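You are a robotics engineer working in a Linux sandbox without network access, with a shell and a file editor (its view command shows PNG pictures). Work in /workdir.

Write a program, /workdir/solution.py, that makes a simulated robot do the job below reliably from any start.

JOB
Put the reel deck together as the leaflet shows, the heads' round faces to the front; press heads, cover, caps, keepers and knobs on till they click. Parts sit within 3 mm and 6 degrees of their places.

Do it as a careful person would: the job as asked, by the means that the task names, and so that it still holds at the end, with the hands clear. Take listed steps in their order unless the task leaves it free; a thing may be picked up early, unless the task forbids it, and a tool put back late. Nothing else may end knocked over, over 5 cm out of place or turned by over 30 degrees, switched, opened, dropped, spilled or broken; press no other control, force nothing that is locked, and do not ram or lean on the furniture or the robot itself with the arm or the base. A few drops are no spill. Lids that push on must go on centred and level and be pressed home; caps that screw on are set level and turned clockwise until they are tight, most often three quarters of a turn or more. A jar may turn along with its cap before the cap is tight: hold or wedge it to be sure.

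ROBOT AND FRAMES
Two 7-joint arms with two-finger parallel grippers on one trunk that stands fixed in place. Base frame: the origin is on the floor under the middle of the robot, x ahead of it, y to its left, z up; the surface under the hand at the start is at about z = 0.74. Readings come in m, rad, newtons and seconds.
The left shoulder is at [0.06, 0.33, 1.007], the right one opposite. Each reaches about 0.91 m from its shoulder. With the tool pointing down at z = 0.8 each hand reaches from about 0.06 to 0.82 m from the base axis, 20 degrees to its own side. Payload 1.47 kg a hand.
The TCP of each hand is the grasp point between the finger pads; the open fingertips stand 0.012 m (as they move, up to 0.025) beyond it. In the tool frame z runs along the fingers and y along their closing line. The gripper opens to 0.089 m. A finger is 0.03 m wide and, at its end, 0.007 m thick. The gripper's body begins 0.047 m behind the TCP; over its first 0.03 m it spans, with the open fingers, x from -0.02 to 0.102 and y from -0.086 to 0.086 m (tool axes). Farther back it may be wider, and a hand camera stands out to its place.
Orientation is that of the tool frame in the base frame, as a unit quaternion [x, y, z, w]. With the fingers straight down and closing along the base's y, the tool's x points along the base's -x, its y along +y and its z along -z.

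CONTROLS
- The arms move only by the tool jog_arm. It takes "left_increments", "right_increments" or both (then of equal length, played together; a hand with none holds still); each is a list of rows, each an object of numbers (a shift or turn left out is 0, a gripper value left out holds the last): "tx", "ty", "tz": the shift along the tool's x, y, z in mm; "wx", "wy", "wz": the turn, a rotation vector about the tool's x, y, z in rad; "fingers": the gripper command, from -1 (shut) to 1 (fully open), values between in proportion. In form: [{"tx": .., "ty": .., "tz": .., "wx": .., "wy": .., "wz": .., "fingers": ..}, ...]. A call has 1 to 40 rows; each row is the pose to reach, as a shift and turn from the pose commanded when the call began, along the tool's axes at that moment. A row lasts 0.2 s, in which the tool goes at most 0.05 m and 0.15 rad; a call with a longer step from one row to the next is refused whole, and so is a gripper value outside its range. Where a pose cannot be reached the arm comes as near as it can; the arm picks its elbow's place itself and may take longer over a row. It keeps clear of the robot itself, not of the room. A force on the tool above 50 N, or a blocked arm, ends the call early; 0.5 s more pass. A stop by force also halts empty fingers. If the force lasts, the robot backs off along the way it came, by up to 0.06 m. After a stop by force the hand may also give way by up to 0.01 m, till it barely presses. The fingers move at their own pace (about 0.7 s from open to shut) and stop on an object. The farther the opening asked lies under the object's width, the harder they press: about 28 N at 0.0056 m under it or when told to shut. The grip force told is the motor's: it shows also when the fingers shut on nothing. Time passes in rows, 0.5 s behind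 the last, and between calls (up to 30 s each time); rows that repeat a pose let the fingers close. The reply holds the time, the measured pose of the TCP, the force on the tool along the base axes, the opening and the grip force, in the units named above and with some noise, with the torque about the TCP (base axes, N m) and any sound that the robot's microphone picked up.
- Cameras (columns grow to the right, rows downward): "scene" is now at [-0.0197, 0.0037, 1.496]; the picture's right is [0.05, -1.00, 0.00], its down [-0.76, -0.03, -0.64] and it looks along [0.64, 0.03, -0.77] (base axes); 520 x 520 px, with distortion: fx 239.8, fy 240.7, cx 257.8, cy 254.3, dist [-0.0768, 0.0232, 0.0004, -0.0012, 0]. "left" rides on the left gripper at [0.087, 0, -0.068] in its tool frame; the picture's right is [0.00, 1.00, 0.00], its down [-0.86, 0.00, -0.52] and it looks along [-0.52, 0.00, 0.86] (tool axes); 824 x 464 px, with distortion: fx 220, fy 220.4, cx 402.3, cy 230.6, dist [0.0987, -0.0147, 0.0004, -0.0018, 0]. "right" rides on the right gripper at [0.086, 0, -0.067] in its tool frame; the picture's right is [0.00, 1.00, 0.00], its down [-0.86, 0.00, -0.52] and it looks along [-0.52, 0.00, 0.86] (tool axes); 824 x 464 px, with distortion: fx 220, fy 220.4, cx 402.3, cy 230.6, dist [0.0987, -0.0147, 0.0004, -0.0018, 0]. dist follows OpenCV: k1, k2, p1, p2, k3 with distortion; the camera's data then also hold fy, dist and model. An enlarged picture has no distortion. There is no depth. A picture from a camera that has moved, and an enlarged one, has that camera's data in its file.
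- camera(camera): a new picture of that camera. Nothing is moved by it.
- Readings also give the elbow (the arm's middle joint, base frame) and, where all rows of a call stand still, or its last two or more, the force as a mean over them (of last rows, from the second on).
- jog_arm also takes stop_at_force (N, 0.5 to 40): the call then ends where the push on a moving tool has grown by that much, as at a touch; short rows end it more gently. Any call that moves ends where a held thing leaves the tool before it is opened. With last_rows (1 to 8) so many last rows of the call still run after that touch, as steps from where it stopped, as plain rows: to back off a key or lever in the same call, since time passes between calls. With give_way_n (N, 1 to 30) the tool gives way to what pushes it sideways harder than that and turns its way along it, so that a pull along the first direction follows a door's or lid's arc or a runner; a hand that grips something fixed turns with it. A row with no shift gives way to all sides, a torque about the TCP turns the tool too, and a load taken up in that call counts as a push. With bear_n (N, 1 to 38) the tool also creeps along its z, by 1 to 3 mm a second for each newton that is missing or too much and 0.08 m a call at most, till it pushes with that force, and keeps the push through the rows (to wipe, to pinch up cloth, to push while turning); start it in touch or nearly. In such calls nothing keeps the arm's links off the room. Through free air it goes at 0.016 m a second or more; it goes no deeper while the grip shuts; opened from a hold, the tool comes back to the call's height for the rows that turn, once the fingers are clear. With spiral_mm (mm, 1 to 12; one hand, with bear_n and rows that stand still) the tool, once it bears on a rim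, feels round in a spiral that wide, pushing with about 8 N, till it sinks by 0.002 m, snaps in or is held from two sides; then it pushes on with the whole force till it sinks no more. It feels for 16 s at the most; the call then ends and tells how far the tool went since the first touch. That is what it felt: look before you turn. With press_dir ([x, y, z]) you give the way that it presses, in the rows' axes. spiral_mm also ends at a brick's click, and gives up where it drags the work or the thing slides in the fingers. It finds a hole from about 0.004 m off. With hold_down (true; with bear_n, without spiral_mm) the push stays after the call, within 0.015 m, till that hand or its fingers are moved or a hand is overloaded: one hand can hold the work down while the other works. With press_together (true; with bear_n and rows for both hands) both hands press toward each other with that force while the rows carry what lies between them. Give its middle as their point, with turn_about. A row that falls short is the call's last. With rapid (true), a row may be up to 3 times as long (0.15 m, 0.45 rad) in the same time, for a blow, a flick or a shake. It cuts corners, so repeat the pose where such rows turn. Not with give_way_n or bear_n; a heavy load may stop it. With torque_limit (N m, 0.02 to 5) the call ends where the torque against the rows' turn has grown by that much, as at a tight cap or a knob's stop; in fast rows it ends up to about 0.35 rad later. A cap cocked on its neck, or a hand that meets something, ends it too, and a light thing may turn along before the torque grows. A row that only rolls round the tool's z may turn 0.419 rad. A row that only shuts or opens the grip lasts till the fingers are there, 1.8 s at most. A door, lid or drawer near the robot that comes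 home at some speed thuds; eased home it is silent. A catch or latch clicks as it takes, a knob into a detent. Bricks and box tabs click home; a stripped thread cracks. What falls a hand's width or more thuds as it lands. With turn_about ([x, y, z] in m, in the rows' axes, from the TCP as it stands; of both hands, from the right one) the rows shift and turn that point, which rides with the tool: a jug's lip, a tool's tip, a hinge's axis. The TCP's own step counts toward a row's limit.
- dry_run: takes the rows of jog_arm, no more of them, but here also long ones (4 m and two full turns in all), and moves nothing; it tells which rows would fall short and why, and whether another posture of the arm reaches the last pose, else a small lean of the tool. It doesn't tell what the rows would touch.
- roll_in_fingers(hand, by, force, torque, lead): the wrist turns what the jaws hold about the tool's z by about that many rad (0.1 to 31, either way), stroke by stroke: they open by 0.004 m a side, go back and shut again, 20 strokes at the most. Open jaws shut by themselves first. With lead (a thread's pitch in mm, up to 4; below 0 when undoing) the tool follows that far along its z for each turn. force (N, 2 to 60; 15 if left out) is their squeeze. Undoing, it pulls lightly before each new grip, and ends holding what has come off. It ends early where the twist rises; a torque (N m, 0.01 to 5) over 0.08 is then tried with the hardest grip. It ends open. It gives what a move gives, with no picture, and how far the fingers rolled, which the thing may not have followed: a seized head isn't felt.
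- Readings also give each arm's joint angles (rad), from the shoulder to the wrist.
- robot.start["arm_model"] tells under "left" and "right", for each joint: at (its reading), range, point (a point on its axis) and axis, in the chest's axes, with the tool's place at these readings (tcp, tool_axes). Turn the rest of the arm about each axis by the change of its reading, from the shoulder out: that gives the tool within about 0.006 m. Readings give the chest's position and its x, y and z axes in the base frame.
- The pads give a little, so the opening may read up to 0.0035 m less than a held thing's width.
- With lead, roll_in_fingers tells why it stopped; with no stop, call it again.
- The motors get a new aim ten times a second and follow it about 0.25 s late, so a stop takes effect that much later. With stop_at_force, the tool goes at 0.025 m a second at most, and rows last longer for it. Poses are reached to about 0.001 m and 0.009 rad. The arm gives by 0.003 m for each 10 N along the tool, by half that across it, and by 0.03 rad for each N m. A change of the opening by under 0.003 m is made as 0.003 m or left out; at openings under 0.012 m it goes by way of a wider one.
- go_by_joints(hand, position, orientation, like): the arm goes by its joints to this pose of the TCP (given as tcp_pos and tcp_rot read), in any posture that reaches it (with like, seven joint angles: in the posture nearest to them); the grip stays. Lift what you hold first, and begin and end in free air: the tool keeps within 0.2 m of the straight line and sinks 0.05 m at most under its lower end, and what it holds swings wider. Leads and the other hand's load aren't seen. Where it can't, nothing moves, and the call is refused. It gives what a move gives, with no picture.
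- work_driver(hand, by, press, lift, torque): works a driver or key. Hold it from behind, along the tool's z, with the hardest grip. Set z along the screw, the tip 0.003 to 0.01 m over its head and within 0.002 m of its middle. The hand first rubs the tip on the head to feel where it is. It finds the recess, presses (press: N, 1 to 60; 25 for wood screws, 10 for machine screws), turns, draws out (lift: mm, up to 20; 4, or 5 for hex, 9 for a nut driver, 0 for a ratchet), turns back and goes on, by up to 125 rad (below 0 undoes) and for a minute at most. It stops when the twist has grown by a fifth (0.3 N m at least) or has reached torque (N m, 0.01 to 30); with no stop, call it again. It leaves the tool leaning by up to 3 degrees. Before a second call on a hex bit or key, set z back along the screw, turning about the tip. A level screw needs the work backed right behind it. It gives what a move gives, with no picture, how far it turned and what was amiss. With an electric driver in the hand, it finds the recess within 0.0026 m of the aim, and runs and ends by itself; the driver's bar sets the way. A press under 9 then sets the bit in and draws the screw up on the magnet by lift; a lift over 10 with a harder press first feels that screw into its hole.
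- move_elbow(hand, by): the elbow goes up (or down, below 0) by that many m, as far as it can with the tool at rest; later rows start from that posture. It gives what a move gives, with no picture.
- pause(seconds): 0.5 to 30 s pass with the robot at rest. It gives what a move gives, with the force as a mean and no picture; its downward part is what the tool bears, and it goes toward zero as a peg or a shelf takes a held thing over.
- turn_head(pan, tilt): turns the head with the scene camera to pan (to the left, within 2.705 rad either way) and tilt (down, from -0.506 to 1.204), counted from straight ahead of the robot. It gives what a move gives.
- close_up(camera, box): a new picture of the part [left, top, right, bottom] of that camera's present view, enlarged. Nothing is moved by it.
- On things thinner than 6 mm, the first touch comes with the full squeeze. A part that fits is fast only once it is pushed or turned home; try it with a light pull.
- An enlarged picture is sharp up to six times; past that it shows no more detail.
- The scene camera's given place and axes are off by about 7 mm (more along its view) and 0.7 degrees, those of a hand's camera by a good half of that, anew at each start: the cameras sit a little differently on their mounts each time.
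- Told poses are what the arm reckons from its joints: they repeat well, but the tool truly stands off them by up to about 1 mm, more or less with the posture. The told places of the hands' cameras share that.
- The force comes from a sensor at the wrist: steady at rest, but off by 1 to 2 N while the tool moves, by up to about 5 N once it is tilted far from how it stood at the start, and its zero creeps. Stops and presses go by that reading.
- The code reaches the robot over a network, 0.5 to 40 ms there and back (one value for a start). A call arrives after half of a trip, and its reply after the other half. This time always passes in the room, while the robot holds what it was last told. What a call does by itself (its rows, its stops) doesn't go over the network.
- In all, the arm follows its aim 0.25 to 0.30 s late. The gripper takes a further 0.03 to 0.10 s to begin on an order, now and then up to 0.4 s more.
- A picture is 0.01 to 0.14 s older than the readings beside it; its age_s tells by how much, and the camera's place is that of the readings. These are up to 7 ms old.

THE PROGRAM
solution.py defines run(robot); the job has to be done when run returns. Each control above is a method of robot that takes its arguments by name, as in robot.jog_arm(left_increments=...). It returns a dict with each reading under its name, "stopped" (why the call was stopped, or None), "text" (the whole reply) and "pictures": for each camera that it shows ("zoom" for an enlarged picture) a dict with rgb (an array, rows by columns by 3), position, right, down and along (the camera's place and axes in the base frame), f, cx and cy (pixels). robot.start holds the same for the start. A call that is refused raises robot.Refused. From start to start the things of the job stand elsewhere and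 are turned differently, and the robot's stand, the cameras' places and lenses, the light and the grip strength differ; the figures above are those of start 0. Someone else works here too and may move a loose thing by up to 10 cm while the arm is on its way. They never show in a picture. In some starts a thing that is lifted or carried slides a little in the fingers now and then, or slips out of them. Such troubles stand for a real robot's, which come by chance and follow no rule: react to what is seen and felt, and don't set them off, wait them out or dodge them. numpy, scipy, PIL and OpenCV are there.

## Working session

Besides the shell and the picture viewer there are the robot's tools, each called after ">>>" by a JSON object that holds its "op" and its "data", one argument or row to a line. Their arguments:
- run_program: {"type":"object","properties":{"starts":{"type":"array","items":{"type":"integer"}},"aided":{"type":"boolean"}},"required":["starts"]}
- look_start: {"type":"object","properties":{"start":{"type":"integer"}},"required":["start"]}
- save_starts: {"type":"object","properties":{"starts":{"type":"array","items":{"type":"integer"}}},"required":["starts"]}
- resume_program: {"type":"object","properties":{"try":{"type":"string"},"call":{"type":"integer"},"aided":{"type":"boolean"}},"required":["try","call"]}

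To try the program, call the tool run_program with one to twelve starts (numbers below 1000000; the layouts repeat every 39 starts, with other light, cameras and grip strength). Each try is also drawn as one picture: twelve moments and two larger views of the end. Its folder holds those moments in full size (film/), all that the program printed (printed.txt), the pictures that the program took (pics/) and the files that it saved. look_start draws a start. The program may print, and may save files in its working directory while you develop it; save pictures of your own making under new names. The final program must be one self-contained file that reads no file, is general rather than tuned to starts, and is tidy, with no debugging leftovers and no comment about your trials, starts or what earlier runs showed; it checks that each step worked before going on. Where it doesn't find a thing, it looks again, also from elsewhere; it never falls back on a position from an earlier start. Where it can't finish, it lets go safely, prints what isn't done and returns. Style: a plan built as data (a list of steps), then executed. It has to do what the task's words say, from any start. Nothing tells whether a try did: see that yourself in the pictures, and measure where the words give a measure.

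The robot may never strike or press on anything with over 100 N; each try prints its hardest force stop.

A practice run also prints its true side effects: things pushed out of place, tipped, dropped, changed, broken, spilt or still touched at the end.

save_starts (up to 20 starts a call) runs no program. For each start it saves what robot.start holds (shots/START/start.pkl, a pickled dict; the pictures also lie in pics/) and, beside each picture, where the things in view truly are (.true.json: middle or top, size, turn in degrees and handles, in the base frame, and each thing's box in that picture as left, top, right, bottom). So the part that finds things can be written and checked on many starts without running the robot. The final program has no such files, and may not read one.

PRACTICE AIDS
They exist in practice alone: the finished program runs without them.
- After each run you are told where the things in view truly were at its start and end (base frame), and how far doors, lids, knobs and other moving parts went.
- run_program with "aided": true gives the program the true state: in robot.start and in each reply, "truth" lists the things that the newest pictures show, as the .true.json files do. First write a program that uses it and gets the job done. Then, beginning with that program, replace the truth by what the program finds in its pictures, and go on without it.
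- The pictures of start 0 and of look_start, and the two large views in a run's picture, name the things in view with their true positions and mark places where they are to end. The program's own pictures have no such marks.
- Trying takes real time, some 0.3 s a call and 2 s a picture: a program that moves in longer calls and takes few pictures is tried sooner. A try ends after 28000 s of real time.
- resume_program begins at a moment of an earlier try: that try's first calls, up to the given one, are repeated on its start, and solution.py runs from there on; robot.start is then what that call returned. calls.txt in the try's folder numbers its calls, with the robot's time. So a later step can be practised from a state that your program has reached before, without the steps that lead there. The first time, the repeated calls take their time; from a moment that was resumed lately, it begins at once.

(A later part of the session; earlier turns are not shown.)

```bash
cd /workdir && cat dev/e8.py && sed 's/ q \[[^]]*\]//' runs/016_start1/log.txt | cut -c1-220 | grep -n -A6 -B2 "bear_n" | head -80
```

```text
OUT = open('out.txt', 'w')
def out(*a, **k): print(*map(fmt, a), file=OUT, flush=True, **k)
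def tr(rig, name, near=None):
    c = [t for t in rig.state.get('truth') or [] if name in t['name']]
    if near is not None: c.sort(key=lambda t: np.linalg.norm(np.array(t['centre']) * 1000 - near))
    return c[0] if c else None
def wrench(arm): return np.r_[arm.reading('force'), 1000 * arm.reading('moment')]
def probe(self, step):
    arm, part, entry = self.move.arm, step.part, step.entry - step.seat[2]
    spot = inv(self.bench.deck) @ self.move.end
    hand = lambda rise, x=0., y=0.: shift(x, y) @ self.hand_at(arm.deck @ spot, rise)
    self.travel(arm, hand(entry + 12))
    self.see_seat(self.see_load(around(apply(arm.deck, step.seat), 45)), step.seat)
    out('==', part.name, arm.side, desc(hand(0)), 'deck', pz(arm.deck), tr(self.rig, 'deck'), truth(self.rig, part, arm.pose @ self.load.pose))
    for k in range(3):
        arm.jog(rest=4); out('rest', wrench(arm))
    for x, y in ring(1.6, 4) + [(2.2, 2.2), (-2.2, 2.2), (-2.2, -2.2), (2.2, -2.2)] + ring(5, 2):
        arm.jog(hand(entry + 4, x, y), rest=4); w0 = wrench(arm)
        t = arm.feel_to(hand(entry - 3, x, y), 4); p1 = arm.pose; w1 = wrench(arm) - w0
        arm.jog(shift(z=-4) @ arm.aim, step=2, rest=4); w = wrench(arm) - w0
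        foot = (arm.pose @ self.load.pose)[:3, 3]; r = foot - arm.pose[:3, 3]; F = w[:3]; M = w[3:] - np.cross(r, F)
        out('off', np.array([x, y]), t, (p1 - hand(entry))[:3, 3], (arm.pose - hand(entry))[:3, 3], 'w', w.round(1), 'contact', np.array([-M[1], M[0]]) / F[2])
        arm.jog(shift(z=(hand(entry + 4) - arm.aim)[2, 3]) @ arm.aim)
    if part is PINCH:
        arm.jog(hand(entry + 4, 4, 0), rest=4); w0 = wrench(arm); arm.feel_to(hand(entry - 3, 4, 0), 4); a = arm.aim
        for k in range(6):
            arm.jog(shift(z=-1.5) @ arm.aim, rest=4); out('down', (k + 1) * 1.5, (arm.pose - hand(entry))[:3, 3], (wrench(arm) - w0).round(1)); arm.aim = shift(z=-1.5 * (k + 1)) @ a
        arm.jog(a, rest=4); arm.press(9); out('bear', (arm.pose - hand(entry))[:3, 3], (wrench(arm) - w0).round(1)); out(self.rig.state['text'])
        for k in range(8):
            arm.jog(shift(z=1. * (k > 0)) @ arm.aim, rest=4); out('up', k, (arm.pose - hand(entry))[:3, 3], (wrench(arm) - w0).round(1))
        arm.jog(shift(z=10) @ arm.aim); arm.aim = arm.pose
    self.set_down(self.move.start, 0.5)
def run(robot):
    f = Fitter(Rig(robot)); f.prepare()
    e = f.locate(PLAN[0])[0]
    if e.tilt > 45:
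        for k in range(5):
            e = f.locate(PLAN[0])[0]
            f.pick(e, PLAN[0], 0)
            if f.move.mounts:
                f.set_down(f.move.start, .5); break
            arm, part = f.move.arm, ERASE
            f.travel(arm, f.hand_at(f.move.end, 18)); pts = around(f.move.end[:3, 3] + [0, 0, 14], 40)
            arm.look(pts); log('X carried'); out('carried', desc(arm.pose), tr(f.rig, 'erase'), arm.width)
            out(arm.feel_to(f.hand_at(f.move.end, -0.5), 3, step=2), (arm.pose - f.hand_at(f.move.end))[:3, 3])
            arm.look(pts); log('X down'); out('down', tr(f.rig, 'erase'))
            thing = Thing(part, arm.pose @ f.load.pose)
            arm.jog(width=26); arm.look(pts); log('X open'); out('open', tr(f.rig, 'erase'))
            f.load = None; arm.jog(shift(z=40) @ arm.aim, step=20); arm.look(pts); log('X up'); out('up', tr(f.rig, 'erase'))
            f.bench.loose.append(thing)
        return
    for k in (2, 4, 16):
        step = PLAN[k]
        f.pick(f.locate(step)[0], step, 0)
        if f.move.mounts: probe(f, step)
        else: f.set_down(f.move.end, f.move.lift)
```

```bash
cd /workdir && grep -v "^off\|^rest" runs/016_start1/out.txt | cut -c1-600 | tail -45; grep -h "spiral" runs/01[3-5]_start*/calls.txt | head -3 | cut -c1-900
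```

```text
== play head right (548,78,831 y-94 t0) deck [606.88, 109.03, 795.01, 0.01, 0.06, -5.23] {'name': 'reel deck', 'centre': [0.609, 0.109, 0.792], 'size': [0.3, 0.22, 0.105], 'yaw': -95.0, 'tilt': 0, 'foot_top_z': [0.74, 0.845]} 
```

```bash
cd /workdir && ls runs/016_start1 runs/016_start4; cat runs/016_start1/out.txt | cut -c1-250 | head -30;  cat runs/016_start4/out.txt | cut -c1-250 | head -30; tail -5 runs/016_start1/printed.txt; tail -12 runs/016_start1/log.txt | cut -c1-400; grep -h -A3 "bear_n=9" runs/015_start9/log.txt | sed 's/ q \[[^]]*\]//' | cut -c1-200 | head -24; grep -h "spiral" runs/014_start0/calls.txt | head -2
```

```text
runs/016_start1:
calls.txt
film
film.png
log.txt
out.txt
pics
printed.txt
solution.py

runs/016_start4:
calls.txt
film
film.png
log.txt
out.txt
pics
printed.txt
solution.py
== play head right (548,78,831 y-94 t0) deck [606.88, 109.03, 795.01, 0.01, 0.06, -5.23] {'name': 'reel deck', 'centre': [0.609, 0.109, 0.792], 'size': [0.3, 0.22, 0.105], 'yaw': -95.0, 'tilt': 0, 'foot_top_z': [0.74, 0.845]} 
rest [0.0, -0.4, -0.8, 40.0, 20.0, 0.0]
rest [-0.1, -0.4, -0.8, 40.0, -10.0, 0.0]
rest [-0.1, -0.3, -0.6, 50.0, -10.0, -10.0]
off [1.6, 0.0] True [1.07, -0.21, -0.66] [1.07, -0.21, -0.66] w [-2.7, -2.4, 6.0, -70.0, 120.0, 10.0] contact [-2.94, 2.79]
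off [0.0, 1.6] True [1.57, 1.59, 0.14] [1.77, 1.79, 0.14] w [-2.4, -2.4, 6.2, 40.0, 40.0, -10.0] contact [8.34, 20.41]
off [-1.6, 0.0] True [-0.43, -0.31, -0.66] [-0.33, -0.21, -0.86] w [-1.8, -2.6, 7.0, -10.0, 100.0, 10.0] contact [-4.23, 11.93]
off [-0.0, -1.6] False [-0.33, -1.61, -0.86] [-0.03, -0.91, -1.76] w [-2.3, -1.5, 7.1, -80.0, 100.0, 10.0] contact [-1.43, -3.52]
off [2.2, 2.2] True [2.97, 2.49, 0.44] [3.17, 2.69, 0.44] w [-2.3, -1.6, 6.2, -90.0, -10.0, -10.0] contact [15.93, -5.12]
off [-2.2, 2.2] True [-2.13, 1.79, 0.54] [-1.93, 1.99, 0.44] w [-1.9, -1.4, 7.0, -120.0, 90.0, 0.0] contact [-2.05, -9.79]
off [-2.2, -2.2] True [-2.23, -1.91, 0.24] [-2.03, -1.71, 0.24] w [-2.1, -1.2, 6.8, -150.0, 80.0, -10.0] contact [0.36, -15.54]
off [2.2, -2.2] True [2.17, -2.21, 0.54] [2.37, -2.01, 0.44] w [-2.2, -1.6, 6.5, -90.0, 20.0, -10.0] contact [10.09, -4.87]
off [5.0, 0.0] True [4.67, -0.71, 0.54] [4.97, -0.51, 0.44] w [-1.3, -1.3, 6.3, -110.0, 170.0, -10.0] contact [-18.47, -9.89]
off [-5.0, 0.0] True [-4.83, 0.19, 0.64] [-4.53, 0.49, 0.54] w [-2.0, -1.5, 6.0, -100.0, 50.0, -10.0] contact [4.61, -7.6]
carried (444,106,794 y119 t-39) {'name': 'erase head', 'centre': [0.455, 0.088, 0.773], 'size': [0.02, 0.018, 0.028], 'yaw': 30.0, 'tilt': 0, 'foot_top_z': [0.759, 0.787]} 20.10
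False [0.1, -0.12, -0.44]
down {'name': 'erase head', 'centre': [0.455, 0.088, 0.755], 'size': [0.02, 0.018, 0.028], 'yaw': 30.0, 'tilt': 0, 'foot_top_z': [0.741, 0.769]}
open {'name': 'erase head', 'centre': [0.455, 0.088, 0.754], 'size': [0.02, 0.018, 0.028], 'yaw': 30.0, 'tilt': 0, 'foot_top_z': [0.74, 0.768]}
up {'name': 'erase head', 'centre': [0.455, 0.088, 0.754], 'size': [0.02, 0.018, 0.028], 'yaw': 30.0, 'tilt': 0, 'foot_top_z': [0.74, 0.768]}
    arm.swing_to(ends[1])
    ~~~~~~~~~~~~^^^^^^^^^
  File "solution.py", line 715, in swing_to
    raise Setback(stopped)
<run_path>.Setback: stopped (left hand): the held thing left the tool; the commanded pose is now the measured one
   #116 196.7 go_ l  [579.7, 368.0, 821.0] F [-0.1, -0.1, 0.3] w33.5 q [-0.1, 0.4, 0.0, 2.0, -0.0, 0.8, -2.4] 
   #117 197.7 jog l  [580.1, 367.9, 805.4] F [-0.1, -0.2, 0.3] w33.5 q [-0.1, 0.4, 0.0, 2.0, -0.0, 0.7, -2.4] 
   #118 198.4 jog l  [580.0, 367.9, 805.6] F [0.0, -0.2, 0.3] w33.5 q [-0.1, 0.4, 0.0, 2.0, -0.0, 0.7, -2.4] 
   #119 pic left
hover 0.87 0.63 [0.02, 0.66, 0.78] [-0.0, 0.0, 1.91]
   #120 199.5 jog l  [580.6, 368.9, 790.8] F [-0.1, -0.3, 0.2] w33.5 q [-0.1, 0.4, 0.0, 2.0, -0.0, 0.7, -2.4] 
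   #121 201.3 jog l stop_a=5 [580.1, 368.8, 775.9] F [0.0, -0.1, 0.3] w33.5 q [-0.1, 0.5, 0.0, 2.0, -0.0, 0.7, -2.4] 
at grasp [-0.12, 0.09, -0.36]
   #122 202.3 jog l  [580.3, 368.8, 776.2] F [-0.3, -0.3, 0.4] w28.0 q [-0.1, 0.5, 0.0, 2.0, -0.0, 0.7, -2.4] 
   #123 203.3 jog l  [579.9, 368.7, 790.6] F [-0.2, -0.3, 0.0] w28.0 q [-0.1, 0.4, -0.0, 2.0, 0.0, 0.7, -2.4] 
   #124 204.8 jog l  [580.0, 368.7, 880.9] F [-0.3, -0.3, 0.0] w28.0 q [-0.1, 0.3, 0.0, 2.0, 0.0, 0.9, -2.4] 
   #125 208.2 go_ l  [551.7, 97.2, 882.6] F [0.2, 1.8, -0.2] w0.0 q [0.5, 0.3, -0.1, 1.9, 0.0, 0.9, 0.1] stopped (left hand): the held thing left the tool; the commanded pose is now the measured one
   #83 179.3 jog r bear_n=9 give_w=2 [542.2, 44.3, 843.3] F [-1.8, -1.0, 8.6] w18.0 
foot [0.56, 1.19, 11.79]
   #84 180.2 jog r  [542.1, 44.1, 843.3] F [0.8, 1.1, 2.4] w18.0 
   #85 181.1 jog r  [540.4, 42.0, 852.9] F [-0.1, -0.1, -0.2] w18.0 
--
   #91 189.1 jog r bear_n=9 give_w=2 [540.4, 40.7, 841.1] F [-2.4, -1.1, 8.2] w18.0 
   #92 190.8 jog r stop_a=4 [540.5, 40.9, 839.4] F [0.3, 2.1, 0.0] w18.0 stopped in row 5 (right hand): the force on the tool changed by as much as was asked; the commanded pose now lies on the row's 
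   #93 192.5 jog r bear_n=9 give_w=2 [540.7, 41.0, 839.4] F [-2.4, 0.0, 8.8] w18.0 
foot [-0.88, 1.1, 4.08]
   #94 194.7 jog r bear_n=20 give_w=4 [540.7, 41.0, 835.2] F [-5.9, -3.4, 20.6] w18.0 heard: snap
   #95 196.7 jog r  [540.6, 40.9, 835.2] F [0.1, 0.1, 0.3] w26.0 
--
   #158 336.2 jog r bear_n=9 give_w=2 [540.2, 9.1, 837.5] F [-1.6, -0.3, 7.3] w18.0 
foot [-0.78, 0.82, 6.02]
   #159 337.1 jog r  [539.9, 8.2, 839.2] F [2.1, 1.1, 0.9] w18.0 
   #160 338.2 jog r  [539.9, 7.8, 847.8] F [0.0, 0.1, 0.1] w18.0 
--
   #167 347.7 jog r bear_n=9 give_w=2 [540.3, 9.5, 838.0] F [-1.0, -0.2, 7.1] w18.0 
foot [-0.82, 0.11, 8.47]
   #168 348.6 jog r  [540.3, 9.3, 838.1] F [2.1, 2.0, 1.8] w18.0 
   #169 349.8 jog r  [540.1, 8.7, 848.4] F [0.2, 0.2, 0.1] w18.0 
--
   #175 358.0 jog r bear_n=9 give_w=2 [543.0, 9.7, 839.4] F [-2.0, -1.0, 9.5] w18.0 
foot [1.58, 0.93, 9.38]
```

```bash
cd /workdir && for r in 0 4 9 13 23; do echo "== $r"; awk '/^===== head cover/{exit} /^=====|^plan|^study|^set down|^hover|SETBACK|^guesses/{print}' runs/015_start$r/log.txt | cut -c1-170; done
```

```text
== 0
===== erase head (-57, 36, 0.7) cpu 112
guesses 0.88/87 0.87/87 0.87/87 0.87/87 0.87/87 0.78/88
study 0.83 88.33 [534.86, -383.13, 758.71] [-2.52, -0.09, 0.52] [0.83, 0.67, 0.67] TRUE[-0.9, -0.9, -0.7] t90
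plan right (532,-365,782 y97 t-29) -> (410,28,771 y-60 t59) hold [24.24, -0.0, 31.99] lift 0.00 cost 4.60 False
hover 0.82 90.86 [0.08, -0.36, -0.29] [0.0, -0.0, -0.5]
set down [0.25, 0.16, -0.5]
guesses 0.94/1 0.94/1 0.89/1 0.89/1 0.83/1 0.83/1
study 0.94 1.92 [422.38, 7.51, 751.99] [-0.82, -0.14, -1.49] [0.94, 0.0, 0.02] TRUE[-0.4, -0.5, 2.0] t0
plan right (422,7,775 y30 t0) -> (533,51,831 y-90 t0) hold [0.0, -0.0, 35.49] lift 0.00 cost 0.59 True
hover 0.83 1.11 [-0.49, -0.07, -0.34] [0.0, 0.0, -1.5]
SETBACK the right hand does not get to its place
set down [-0.03, -0.16, 1.36]
guesses 0.48/2 0.45/0 0.44/2 0.40/2 0.39/1 0.38/1
study 0.47 4.74 [653.24, 201.27, 762.9] [2.7, -0.66, -0.09] [0.47, 0.02, 0.06] TRUE[-234.2, -195.3, -8.9] t0
SETBACK the erase head is not where it was seen
guesses 0.58/1 0.55/1 0.54/0 0.52/1 0.50/0 0.50/1
study 0.60 1.77 [680.25, -206.79, 763.0] [3.6, -5.46, 0.01] [0.6, 0.0, 0.04] TRUE[-261.3, 212.8, -9.0] t0
plan right (680,-206,788 y89 t0) -> (533,51,835 y89 t0) hold [-0.0, 0.0, 39.99] lift 0.00 cost 2.90 True
hover 0.14 1.13 [0.17, 0.03, 0.24] [0.0, 0.0, -0.29]
guesses 0.58/1 0.53/0 0.52/0 0.50/0 0.49/1 0.48/0
study 0.57 2.00 [681.25, -206.97, 763.01] [1.0, -0.18, 0.01] [0.57, 0.0, 0.04] TRUE[-262.3, 213.0, -9.0] t0
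plan right (679,-205,792 y-45 t-20) -> (533,49,839 y89 t-20) hold [-0.0, -2.3, 43.83] lift 0.00 cost 3.88 True
hover 0.12 1.31 [0.34, 0.02, 1.53] [-0.0, -0.0, 0.72]
guesses 0.50/1 0.48/0 0.45/0 0.46/1 0.44/2 0.43/0
study 0.48 1.17 [682.47, -205.83, 763.09] [1.21, 1.14, 0.08] [0.48, 0.0, 0.02] TRUE[-263.5, 211.8, -9.1] t0
SETBACK the erase head is not where it was seen
guesses 0.54/1 0.54/2 0.53/1 0.53/1 0.53/1 0.50/0
study 0.62 2.54 [671.06, -226.63, 763.14] [2.33, 2.68, 0.15] [0.62, 0.0, 0.04] TRUE[-252.1, 232.6, -9.1] t0
plan right (671,-226,790 y-109 t9) -> (533,52,837 y-90 t10) hold [0.0, 0.14, 41.83] lift 0.00 cost 5.04 True
hover 0.55 5.74 [-1.25, -0.22, 0.6] [-0.0, -0.0, 1.27]
SETBACK the erase head is not properly between the fingers
guesses 0.59/3 0.52/0 0.51/4 0.51/2 0.46/2 0.46/2
study 0.52 4.02 [678.57, -235.4, 763.13] [3.05, -4.92, 0.14] [0.52, 0.0, 0.03] TRUE[-259.6, 241.4, -9.1] t0
plan right (678,-234,791 y118 t-20) -> (533,52,838 y89 t-20) hold [-0.0, 0.52, 42.81] lift 0.00 cost 4.37 True
hover 0.16 2.80 [-0.32, 0.34, -0.07] [0.0, 0.0, 90.25]
guesses 0.59/3 0.59/3 0.58/3 0.49/1 0.49/1 0.46/1
study 0.60 3.60 [685.08, -237.86, 763.46] [6.5, -2.46, 0.33] [0.6, 0.0, 0.03] TRUE[-266.1, 243.9, -9.5] t0
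plan right (681,-240,790 y-147 t-9) -> (533,55,836 y89 t-10) hold [-0.0, 4.08, 41.13] lift 0.00 cost 4.31 True
hover 0.42 4.18 [0.66, -0.12, -1.57] [-0.0, -0.0, 3.12]
SETBACK the erase head is not properly between the fingers
guesses 0.48/1 0.47/3 0.45/1 0.42/2 0.39/1 0.39/0
study 0.52 4.59 [678.49, -234.99, 763.35] [2.94, -4.49, 0.36] [0.52, 0.0, 0.03] TRUE[-259.5, 241.0, -9.4] t0
plan right (678,-234,792 y-62 t20) -> (533,52,838 y-90 t20) hold [0.0, 0.52, 42.81] lift 0.00 cost 5.85 True
hover 0.52 2.39 [-0.41, -1.01, -1.31] [0.0, -0.0, -0.79]
SETBACK the erase head is not properly between the fingers
== 4
===== erase head (-57, 36, 0.7) cpu 119
guesses 0.85/86 0.85/89 0.84/88 0.79/89 0.75/89 0.74/87
study 0.81 88.25 [587.17, -286.9, 757.66] [9.04, 2.39, -0.56] [0.81, 0.67, 0.67] TRUE[-1.2, -1.1, 0.3] t90
plan right (564,-291,779 y11 t49) -> (443,106,776 y119 t-39) hold [21.06, 0.0, 36.87] lift 0.00 cost 5.20 False
hover 0.86 88.71 [-0.35, -0.14, 0.15] [0.0, 0.0, -0.25]
set down [0.13, -0.08, -0.62]
guesses 0.85/87 0.84/87 0.82/92 0.76/93 0.73/86 0.72/87
study 0.81 88.46 [453.39, 93.56, 748.81] [-1.15, 5.12, -4.5] [0.81, 0.64, 0.64] TRUE[-1.4, -0.6, 0.2] t90
plan right (444,108,771 y119 t-30) -> (434,77,771 y30 t59) hold [-22.94, 0.0, 31.24] lift 0.00 cost 4.73 False
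hover 0.79 88.88 [-0.11, -0.07, -0.1] [0.0, -0.0, 0.34]
set down [-0.04, -0.22, 0.2]
guesses 0.79/89 0.73/90 0.70/84 0.66/86 0.58/91 0.49/89
study 0.76 87.93 [476.35, 101.51, 748.58] [21.84, 13.21, -5.7] [0.76, 0.62, 0.62] TRUE[-1.3, -1.5, 0.4] t90
plan right (466,95,773 y29 t10) -> (465,88,773 y180 t10) hold [-24.18, -0.0, 2.57] lift 0.00 cost 8.86 False
hover 0.49 88.31 [-0.05, -0.03, -0.25] [-0.0, -0.0, 0.48]
guesses 0.80/85 0.79/93 0.71/92 0.70/85 0.70/87 0.69/87
study 0.74 88.24 [476.46, 101.46, 749.12] [0.11, -0.05, 0.12] [0.74, 0.62, 0.62] TRUE[-1.5, -1.5, -0.1] t90
plan right (466,95,773 y30 t10) -> (465,88,773 y180 t10) hold [-24.18, -0.0, 2.57] lift 0.00 cost 8.86 False
hover 0.51 87.25 [0.11, 0.06, -0.11] [-0.0, 0.0, -0.12]
set down [0.51, -0.16, 0.2]
guesses 0.82/86 0.82/86 0.76/87 0.73/85 0.72/88 0.72/88
study 0.80 88.82 [458.28, 89.29, 748.48] [3.26, 1.04, -0.72] [0.8, 0.63, 0.63] TRUE[-1.3, -1.3, 0.5] t90
plan right (441,89,771 y-179 t-29) -> (434,77,771 y30 t59) hold [-22.94, 0.0, 31.24] lift 0.00 cost 4.86 False
hover 0.79 89.67 [-0.02, 0.17, -0.16] [-0.0, -0.0, 0.25]
set down [0.11, -0.03, -0.57]
guesses 0.93/1 0.93/2 0.81/1 0.79/0 0.74/1 0.74/1
study 0.93 1.08 [455.52, 89.11, 754.81] [0.88, 0.69, 1.36] [0.93, 0.0, 0.04] TRUE[-1.5, -1.1, -0.8] t0
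plan right (455,89,776 y-60 t0) -> (563,149,831 y-95 t0) hold [0.0, -0.0, 35.49] lift 0.00 cost 0.75 True
hover 0.56 0.47 [-0.09, -0.01, -0.18] [-0.0, 0.0, 0.07]
guesses 0.93/2 0.93/1 0.76/0 0.74/0 0.74/0 0.69/1
study 0.93 2.97 [455.0, 88.68, 754.54] [-0.52, -0.43, -0.27] [0.93, 0.0, 0.02] TRUE[-1.0, -0.7, -0.5] t0
plan right (454,88,776 y-60 t0) -> (563,149,831 y-95 t0) hold [0.0, -0.0, 35.49] lift 0.00 cost 0.75 True
hover 0.49 0.39 [0.3, 0.39, -0.54] [-0.0, 0.0, -0.17]
guesses 0.93/2 0.92/1 0.78/1 0.77/0 0.76/1 0.68/0
study 0.93 3.03 [454.85, 88.76, 754.24] [-0.15, 0.07, -0.3] [0.93, 0.0, 0.01] TRUE[-0.8, -0.8, -0.2] t0
plan right (454,88,775 y-60 t0) -> (563,149,831 y-95 t0) hold [0.0, -0.0, 35.49] lift 0.00 cost 0.75 True
hover 0.45 0.65 [0.29, 0.44, 0.47] [-0.0, -0.0, -1.21]
guesses 0.93/2 0.93/1 0.76/1 0.76/0 0.71/1 0.68/1
study 0.93 2.91 [454.78, 88.76, 754.44] [-0.07, 0.0, 0.2] [0.93, 0.0, 0.02] TRUE[-0.8, -0.8, -0.4] t0
SETBACK the erase head is not seen clearly
guesses 0.91/0 0.81/0 0.77/0 0.75/0 0.68/0 0.66/0
study 0.93 1.36 [454.85, 89.18, 754.87] [9.24, 11.63, 0.87] [0.93, 0.0, 0.05] TRUE[-0.8, -1.2, -0.9] t0
plan right (454,89,776 y-59 t0) -> (563,149,831 y-95 t0) hold [0.0, -0.0, 35.49] lift 0.00 cost 2.55 True
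hover 0.53 1.48 [0.48, -0.13, 0.21] [0.0, -0.0, -0.28]
guesses 0.93/1 0.93/0 0.76/0 0.74/0 0.73/1 0.71/1
study 0.93 3.15 [454.75, 88.59, 754.12] [-0.1, -0.59, -0.75] [0.93, 0.0, 0.01] TRUE[-0.8, -0.6, -0.1] t0
plan right (454,88,775 y-60 t0) -> (563,149,831 y-95 t0) hold [0.0, -0.0, 35.49] lift 0.00 cost 2.05 True
hover 0.42 0.75 [0.29, 0.42, 0.69] [-0.0, -0.0, -1.22]
guesses 0.93/2 0.93/1 0.78/0 0.75/1 0.72/1 0.68/0
study 0.93 3.18 [454.73, 88.6, 754.53] [-0.02, 0.01, 0.41] [0.93, 0.0, 0.01] TRUE[-0.7, -0.6, -0.5] t0
plan right (454,88,776 y-60 t0) -> (563,149,831 y-95 t0) hold [0.0, -0.0, 35.49] lift 0.00 cost 1.33 True
hover 0.51 0.28 [0.45, 0.52, 0.18] [-0.0, 0.0, -0.43]
guesses 0.93/1 0.92/2 0.79/1 0.77/0 0.73/1 0.73/1
study 0.93 2.71 [454.95, 88.83, 754.44] [0.22, 0.24, -0.09] [0.93, 0.0, 0.02] TRUE[-0.9, -0.8, -0.4] t0
SETBACK the erase head is not seen clearly
guesses 0.93/0 0.85/0 0.81/0 0.77/0 0.70/0 0.67/0
study 0.93 0.61 [455.07, 89.13, 755.02] [9.45, 11.53, 1.02] [0.93, 0.0, 0.05] TRUE[-1.1, -1.1, -1.0] t0
plan right (456,86,779 y119 t9) -> (563,145,833 y84 t9) hold [-0.0, -3.56, 38.18] lift 0.00 cost 1.62 True
hover 0.78 0.71 [0.27, -0.03, 0.02] [0.0, -0.0, 0.12]
SETBACK the right hand does not get to its place
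set down [-0.02, 0.49, 0.26]
== 9
===== erase head (-57, 36, 0.7) cpu 111
guesses 0.81/87 0.81/87 0.78/88 0.78/84 0.78/85 0.77/85
study 0.80 88.62 [528.91, -372.71, 757.16] [3.92, -0.74, -0.91] [0.8, 0.64, 0.64] TRUE[-0.9, -0.3, 0.8] t90
plan right (533,-392,784 y-50 t-27) -> (412,21,773 y-60 t59) hold [26.84, -0.0, 33.49] lift 0.00 cost 5.68 False
hover 0.85 89.83 [-0.14, 0.13, -0.56] [1.17, 0.41, 0.39]
set down [0.09, -0.16, 0.18]
guesses 0.95/0 0.95/1 0.95/1 0.94/0 0.82/0 0.79/1
study 0.95 1.03 [425.62, -2.02, 753.0] [-0.48, -0.36, -1.2] [0.95, 0.0, 0.01] TRUE[-0.6, 0.0, 1.0] t0
plan right (425,-2,775 y28 t0) -> (542,42,831 y-91 t0) hold [0.0, -0.0, 35.49] lift 0.00 cost 0.59 True
hover 0.80 0.40 [0.07, 0.24, 0.08] [-0.0, 0.0, 0.46]
===== record head (-57, 0, 0.7) cpu 128
guesses 0.81/87 0.78/91 0.78/88 0.78/88 0.77/88 0.77/88
study 0.73 88.61 [516.37, -194.72, 757.21] [3.84, -2.67, -1.86] [0.62, 0.73, 0.62] 
plan right (526,-191,788 y57 t-8) -> (597,-267,788 y0 t-10) hold [30.52, -0.0, 23.38] lift 0.00 cost 8.59 False
hover 0.76 89.83 [-0.52, 0.12, -0.57] [0.22, 2.45, 0.26]
set down [0.11, 0.58, 0.31]
guesses 0.81/87 0.81/90 0.81/90 0.80/87 0.79/88 0.77/87
study 0.75 89.02 [588.7, -268.68, 757.09] [0.61, -2.23, -1.22] [0.64, 0.75, 0.64] 
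plan right (607,-275,784 y7 t-28) -> (412,21,773 y-60 t59) hold [26.84, -0.0, 33.49] lift 0.00 cost 5.62 False
hover 0.66 90.19 [-0.2, 0.02, -0.68] [0.17, 1.17, 0.13]
set down [0.39, -0.12, 0.58]
guesses 0.91/1 0.91/2 0.83/1 0.74/0 0.73/1 0.69/0
study 0.91 1.08 [427.07, -1.6, 753.22] [0.71, 0.0, -1.33] [0.0, 0.91, 0.0] 
plan right (423,-3,775 y29 t0) -> (541,10,831 y-91 t0) hold [0.0, 4.0, 35.49] lift 0.00 cost 0.71 True
hover 0.71 0.93 [-0.04, -0.06, 0.15] [-0.0, 0.0, -0.18]
===== play head (-57, -36, 0.7) cpu 160
guesses 0.92/2 0.91/1 0.82/1 0.78/0 0.73/0 0.71/1
study 0.92 1.75 [530.7, -285.08, 764.47] [1.48, 0.76, 1.47] [0.0, 0.0, 0.92] 
plan right (530,-285,785 y89 t0) -> (540,-29,831 y88 t0) hold [-0.0, 0.0, 35.49] lift 0.00 cost 0.60 True
hover 0.82 0.51 [0.54, 0.02, 0.02] [0.0, -0.0, -0.0]
== 13
===== erase head (-57, 36, 0.7) cpu 106
guesses 0.83/88 0.81/91 0.78/91 0.77/88 0.77/86 0.76/91
study 0.71 86.68 [601.12, -467.98, 756.19] [-0.06, -0.72, -2.64] [0.71, 0.57, 0.57] TRUE[-0.1, -2.0, 1.8] t90
plan right (586,-480,784 y-139 t-29) -> (459,-98,773 y0 t59) hold [26.84, -0.0, 33.49] lift 0.00 cost 4.79 False
hover 0.83 89.43 [1.44, -0.8, -1.14] [-10.32, -8.21, 1.18]
plan right (585,-475,786 y-127 t-38) -> (460,-113,771 y30 t50) hold [28.88, -0.0, 31.79] lift 0.00 cost 7.99 False
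hover 0.82 89.18 [0.06, -0.11, -0.95] [-0.59, -0.18, 0.07]
set down [-0.02, 0.01, -0.38]
guesses 0.74/88 0.69/85 0.67/86 0.65/87 0.53/88 0.53/90
study 0.72 88.68 [467.82, -108.72, 748.68] [-18.23, -9.63, -4.96] [0.72, 0.56, 0.56] TRUE[-0.8, -1.3, 0.3] t90
plan right (453,-117,770 y30 t49) -> (519,-376,779 y89 t-39) hold [-21.23, 0.0, 30.85] lift 0.00 cost 5.15 False
hover 0.74 88.55 [-0.14, -0.28, 0.14] [0.0, 0.0, -0.1]
set down [-0.14, -0.5, -0.68]
guesses 0.88/1 0.88/0 0.75/0 0.72/0 0.72/0 0.72/0
study 0.89 0.81 [519.36, -397.29, 763.74] [0.52, 0.7, 1.42] [0.89, 0.0, 0.04] TRUE[-1.4, -0.7, -0.7] t0
plan right (519,-397,785 y0 t0) -> (603,-62,831 y90 t0) hold [-0.0, 0.0, 35.49] lift 0.00 cost 0.59 True
hover 0.81 0.65 [-0.19, -0.18, -0.69] [-0.0, -0.0, 0.33]
===== record head (-57, 0, 0.7) cpu 153
guesses 0.81/89 0.80/86 0.80/89 0.80/89 0.79/88 0.78/88
study 0.80 88.81 [600.17, -290.81, 756.13] [1.06, -1.14, -2.72] [0.66, 0.8, 0.66] 
plan right (607,-288,788 y84 t1) -> (523,-397,788 y0 t0) hold [30.99, -0.0, 18.0] lift 0.00 cost 8.62 False
hover 0.75 89.93 [-0.19, -0.14, -1.54] [-1.01, 1.16, -0.06]
set down [-0.02, -0.19, 0.43]
guesses 0.81/90 0.81/91 0.80/87 0.79/87 0.79/87 0.79/88
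study 0.72 89.21 [518.66, -394.63, 757.14] [-0.3, 3.15, -1.29] [0.63, 0.72, 0.63] 
plan right (532,-389,783 y-5 t-28) -> (459,-98,768 y0 t59) hold [26.24, -0.0, 28.53] lift 0.00 cost 5.39 False
hover 0.70 90.42 [-0.17, -0.15, -1.14] [-2.43, 1.19, 0.09]
set down [0.56, -0.0, 0.32]
guesses 0.89/1 0.89/1 0.75/1 0.73/0 0.66/0 0.66/0
study 0.89 0.81 [488.05, -97.18, 755.42] [1.47, 1.84, 1.05] [0.0, 0.89, 0.0] 
plan right (488,-97,776 y-88 t0) -> (603,-98,831 y90 t0) hold [-0.0, 0.0, 35.49] lift 0.00 cost 0.59 True
hover 0.72 0.04 [0.29, -0.06, -1.85] [0.0, 0.0, -0.06]
===== play head (-57, -36, 0.7) cpu 188
guesses 0.93/2 0.92/1 0.83/1 0.79/0 0.78/0 0.74/1
study 0.92 2.80 [584.46, -384.08, 764.58] [0.09, 0.27, 1.58] [0.0, 0.0, 0.92] 
plan right (584,-384,786 y-89 t0) -> (603,-134,831 y-89 t0) hold [0.0, -0.0, 35.49] lift 0.00 cost 0.59 True
hover 0.82 1.70 [-0.52, -0.59, 0.72] [0.0, 0.0, -0.09]
== 23
===== erase head (-57, 36, 0.7) cpu 110
guesses 0.88/86 0.88/86 0.87/86 0.87/86 0.87/86 0.77/86
study 0.82 88.23 [578.85, -470.94, 757.84] [-0.81, 0.2, -0.51] [0.82, 0.66, 0.66] TRUE[1.1, 0.9, 0.2] t90
plan right (594,-481,783 y-35 t-29) -> (452,-103,772 y0 t59) hold [25.54, -0.0, 32.74] lift 0.00 cost 4.49 False
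hover 0.78 89.75 [-0.24, 0.07, -0.11] [0.0, -0.0, -0.37]
SETBACK stopped in row 5 (right hand): the held thing left the tool; the commanded pose is now the measured one
guesses 0.67/90 0.67/90 0.65/89 0.65/91 0.64/89 0.64/89
study 0.58 90.37 [587.25, -497.06, 758.98] [1.72, 0.8, 1.41] [0.58, 0.44, 0.44] TRUE[0.8, 0.1, -1.0] t90
plan right (588,-513,779 y-86 t-40) -> (460,-93,770 y-30 t50) hold [-0.0, -20.56, 30.03] lift 0.00 cost 7.43 False
hover 0.52 90.58 [0.01, 0.05, -0.1] [-0.0, 0.0, -0.19]
SETBACK the erase head is not properly between the fingers
guesses 0.68/90 0.67/90 0.66/92 0.66/91 0.65/88 0.65/90
study 0.58 90.99 [588.52, -496.75, 758.97] [1.56, 1.17, 1.81] [0.58, 0.43, 0.43] TRUE[0.5, -0.2, -1.0] t90
plan right (589,-515,776 y93 t60) -> (478,-197,773 y119 t-29) hold [-0.0, -17.92, 33.04] lift 0.00 cost 9.81 False
hover 0.55 90.34 [-1.15, -0.19, 0.46] [5.58, -89.83, 0.29]
plan right (588,-515,779 y93 t60) -> (487,-234,772 y-90 t-29) hold [-21.27, 0.0, 32.84] lift 0.00 cost 9.10 False
hover 0.57 88.58 [0.2, -0.2, 1.08] [0.0, -0.0, 0.52]
SETBACK the erase head is not properly between the fingers
guesses 0.67/88 0.67/90 0.67/91 0.66/90 0.65/91 0.62/90
study 0.59 90.10 [588.85, -496.79, 759.4] [1.72, 0.48, 3.17] [0.59, 0.44, 0.44] TRUE[1.1, -0.2, -1.4] t90
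plan right (590,-515,776 y94 t60) -> (478,-228,773 y-120 t-29) hold [-0.0, -17.92, 33.04] lift 0.00 cost 9.81 False
hover 0.59 88.86 [-1.07, -0.24, 0.82] [6.17, -89.79, -0.44]
plan right (589,-518,777 y93 t60) -> (487,-232,775 y-90 t-29) hold [-19.42, 0.0, 35.64] lift 0.00 cost 11.34 False
hover 0.57 88.89 [0.03, -0.04, 1.6] [0.0, -0.0, 1.3]
SETBACK the erase head is not properly between the fingers
guesses 0.68/90 0.68/90 0.68/90 0.66/90 0.66/90 0.66/90
study 0.59 89.82 [588.34, -496.84, 759.13] [-0.24, 1.05, 1.27] [0.59, 0.44, 0.44] TRUE[1.7, 0.8, -1.1] t90
plan right (589,-513,779 y-85 t-40) -> (476,-194,770 y-59 t50) hold [-21.71, 0.0, 31.0] lift 0.00 cost 11.32 False
hover 0.52 91.72 [0.04, 0.16, -0.15] [-0.0, -0.0, 0.18]
SETBACK the erase head is not properly between the fingers
guesses 0.68/90 0.67/90 0.65/90 0.65/90 0.63/91 0.63/90
study 0.57 93.31 [588.12, -496.01, 758.08] [0.08, 0.92, -0.05] [0.57, 0.42, 0.42] TRUE[1.9, 0.0, -0.1] t90
plan right (589,-512,780 y-83 t-29) -> (468,-202,770 y-30 t59) hold [0.0, 21.64, 30.49] lift 0.00 cost 10.56 False
hover 0.00 90.17 [0.17, -0.38, 0.53] [-8.81, 89.57, -0.95]
guesses 0.32/91 0.32/89 0.29/90 0.28/90 0.27/90 0.26/88
SETBACK the erase head is not where it was seen
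guesses 0.81/88 0.81/88 0.81/88 0.80/89 0.80/86 0.79/87
study 0.79 88.46 [502.16, -463.7, 756.96] [-0.49, 0.96, -0.89] [0.79, 0.64, 0.64] TRUE[0.8, 0.7, 1.0] t90
plan right (513,-481,783 y-30 t-37) -> (487,-239,774 y90 t50) hold [26.31, -0.0, 34.86] lift 0.00 cost 13.24 False
hover 0.87 90.39 [-0.03, -0.06, -0.0] [1.64, 1.12, 0.2]
set down [-0.18, -0.28, -0.1]
```

```bash
cd /workdir && for f in runs/01[1-6]_start*/log.txt; do grep -n "left the tool" $f | grep -v SETBACK | cut -d: -f1 | while read n; do echo "== $f"; head -$n $f | grep "^=====" | tail -1; head -$((n+1)) $f | tail -6 | sed 's/ q \[[^]]*\]//' | cut -c1-190; done; done; for f in runs/01[1-6]_start*/log.txt; do echo $f $(grep -c "^at grasp" $f) $(grep -c "SETBACK.*left the" $f); done
```

```text
== runs/011_start0/log.txt
===== erase head (-57, 36, 0.7) cpu 48
   REFUSED go_by_joints go_by_joints was refused: it found no way there; nothing moved
SETBACK go_by_joints was refused: it found no way there; nothing moved
   #62 106.5 jog r  [532.9, -366.0, 926.3] F [0.8, 0.0, -0.8] w20.3 
   #63 107.7 jog r  [533.6, -367.3, 797.7] F [0.8, -0.3, 0.4] w19.6 
   #64 108.3 jog r  [533.2, -367.1, 797.0] F [0.7, -0.3, -0.2] w0.0 stopped in row 1 (right hand): the held thing left the tool; the commanded pose is now the measured one
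   #65 109.4 jog r  [533.2, -367.0, 797.0] F [0.8, 0.0, -0.1] w25.9 
== runs/011_start2/log.txt
===== erase head (-57, 36, 0.7) cpu 44
at grasp [0.15, -0.54, 0.03]
   #138 254.4 jog r  [628.4, -445.4, 784.5] F [0.3, -0.4, 0.1] w19.9 
   #139 255.3 jog r  [627.2, -439.8, 803.4] F [0.1, -0.5, -0.2] w19.9 
   #140 256.5 jog r  [627.3, -440.2, 845.3] F [0.2, 0.0, -0.4] w19.9 
   #141 260.3 go_ r  [517.1, -152.2, 844.7] F [-0.1, 0.1, 0.4] w0.0 stopped (right hand): the held thing left the tool; the commanded pose is now the measured one
SETBACK stopped (right hand): the held thing left the tool; the commanded pose is now the measured one
== runs/013_start2/log.txt
===== guide roller (-44, -124, 12.3) cpu 94
   #254 406.0 jog l stop_a=5 [554.1, 316.8, 780.9] F [1.1, -0.5, 0.0] w27.7 
at grasp [-0.22, 0.27, 0.5]
   #255 406.9 jog l  [554.2, 316.8, 781.0] F [1.1, -0.2, 0.2] w21.3 
   #256 407.9 jog l  [554.5, 316.8, 794.9] F [0.7, -0.3, -0.3] w21.3 
   #257 409.5 jog l  [554.2, 316.2, 900.0] F [1.4, -0.3, 0.0] w0.0 stopped in row 4 (left hand): the held thing left the tool; the commanded pose is now the measured one
SETBACK stopped in row 4 (left hand): the held thing left the tool; the commanded pose is now the measured one
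== runs/015_start23/log.txt
===== erase head (-57, 36, 0.7) cpu 110
   #54 129.7 jog r stop_a=5 [593.7, -481.7, 783.5] F [0.0, 0.0, 0.3] w25.6 
at grasp [-0.13, 0.12, -0.04]
   #55 130.8 jog r  [593.7, -481.7, 783.7] F [-0.1, 0.0, 0.6] w20.0 
   #56 131.9 jog r  [593.4, -481.5, 798.7] F [-0.4, -0.2, -0.3] w20.0 
   #57 134.2 jog r  [593.6, -481.8, 941.3] F [-0.2, -0.1, 0.5] w0.0 heard: thud | stopped in row 5 (right hand): the held thing left the tool; the commanded pose is now the measured one
SETBACK stopped in row 5 (right hand): the held thing left the tool; the commanded pose is now the measured one
== runs/015_start9/log.txt
===== black knob (-89, -124, 3.2) cpu 209
   #1934 2878.3 jog l  [507.3, -122.3, 842.9] F [1.3, -2.0, 3.0] w22.5 
SETBACK the black knob does not go on
   #1935 2879.4 jog l  [506.0, -121.2, 860.8] F [0.6, -1.1, 0.4] w22.5 
   #1936 2880.6 jog l  [506.6, -121.6, 887.6] F [0.5, -1.4, 0.1] w22.5 
   #1937 2885.3 go_ l  [489.4, 284.9, 890.8] F [0.3, -0.7, 0.1] w0.0 heard: thud | stopped (left hand): the held thing left the tool; the commanded pose is now the measured one
   #1938 2886.6 jog l  [490.0, 284.5, 890.9] F [0.6, -1.3, 0.4] w28.8 heard: thud
== runs/016_start1/log.txt
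   #121 201.3 jog l stop_a=5 [580.1, 368.8, 775.9] F [0.0, -0.1, 0.3] w33.5 
at grasp [-0.12, 0.09, -0.36]
   #122 202.3 jog l  [580.3, 368.8, 776.2] F [-0.3, -0.3, 0.4] w28.0 
   #123 203.3 jog l  [579.9, 368.7, 790.6] F [-0.2, -0.3, 0.0] w28.0 
   #124 204.8 jog l  [580.0, 368.7, 880.9] F [-0.3, -0.3, 0.0] w28.0 
   #125 208.2 go_ l  [551.7, 97.2, 882.6] F [0.2, 1.8, -0.2] w0.0 stopped (left hand): the held thing left the tool; the commanded pose is now the measured one
runs/011_start0/log.txt 7 0
runs/011_start2/log.txt 12 1
runs/012_start0/log.txt 0 0
runs/013_start0/log.txt 20 0
runs/013_start1/log.txt 19 0
runs/013_start2/log.txt 21 1
runs/013_start3/log.txt 8 0
runs/014_start0/log.txt 6 0
runs/014_start1/log.txt 6 0
runs/014_start3/log.txt 6 0
runs/015_start0/log.txt 5 0
runs/015_start13/log.txt 31 0
runs/015_start2/log.txt 0 0
runs/015_start20/log.txt 0 0
runs/015_start22/log.txt 0 0
runs/015_start23/log.txt 6 1
runs/015_start4/log.txt 5 0
runs/015_start9/log.txt 27 0
runs/016_start1/log.txt 2 0
runs/016_start4/log.txt 2 0
```

```bash
cd /workdir
python - <<'EOF'
import cv2,glob
fs=sorted(glob.glob('/workdir/runs/015_start13/pics/*_zoom.png'),key=lambda f:int(f.split('/')[-1].split('_')[0]))
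import numpy as np
ims=[cv2.imread(f) for f in fs[:9]]
a=np.vstack([np.hstack([ims[2],ims[4],ims[6],ims[8]]),np.hstack([ims[1],ims[3],ims[5],ims[7]])])
cv2.imwrite('/workdir/v/a.png',cv2.resize(a,None,fx=.8,fy=.8,interpolation=cv2.INTER_AREA))
EOF
```

```text
(no output)
```

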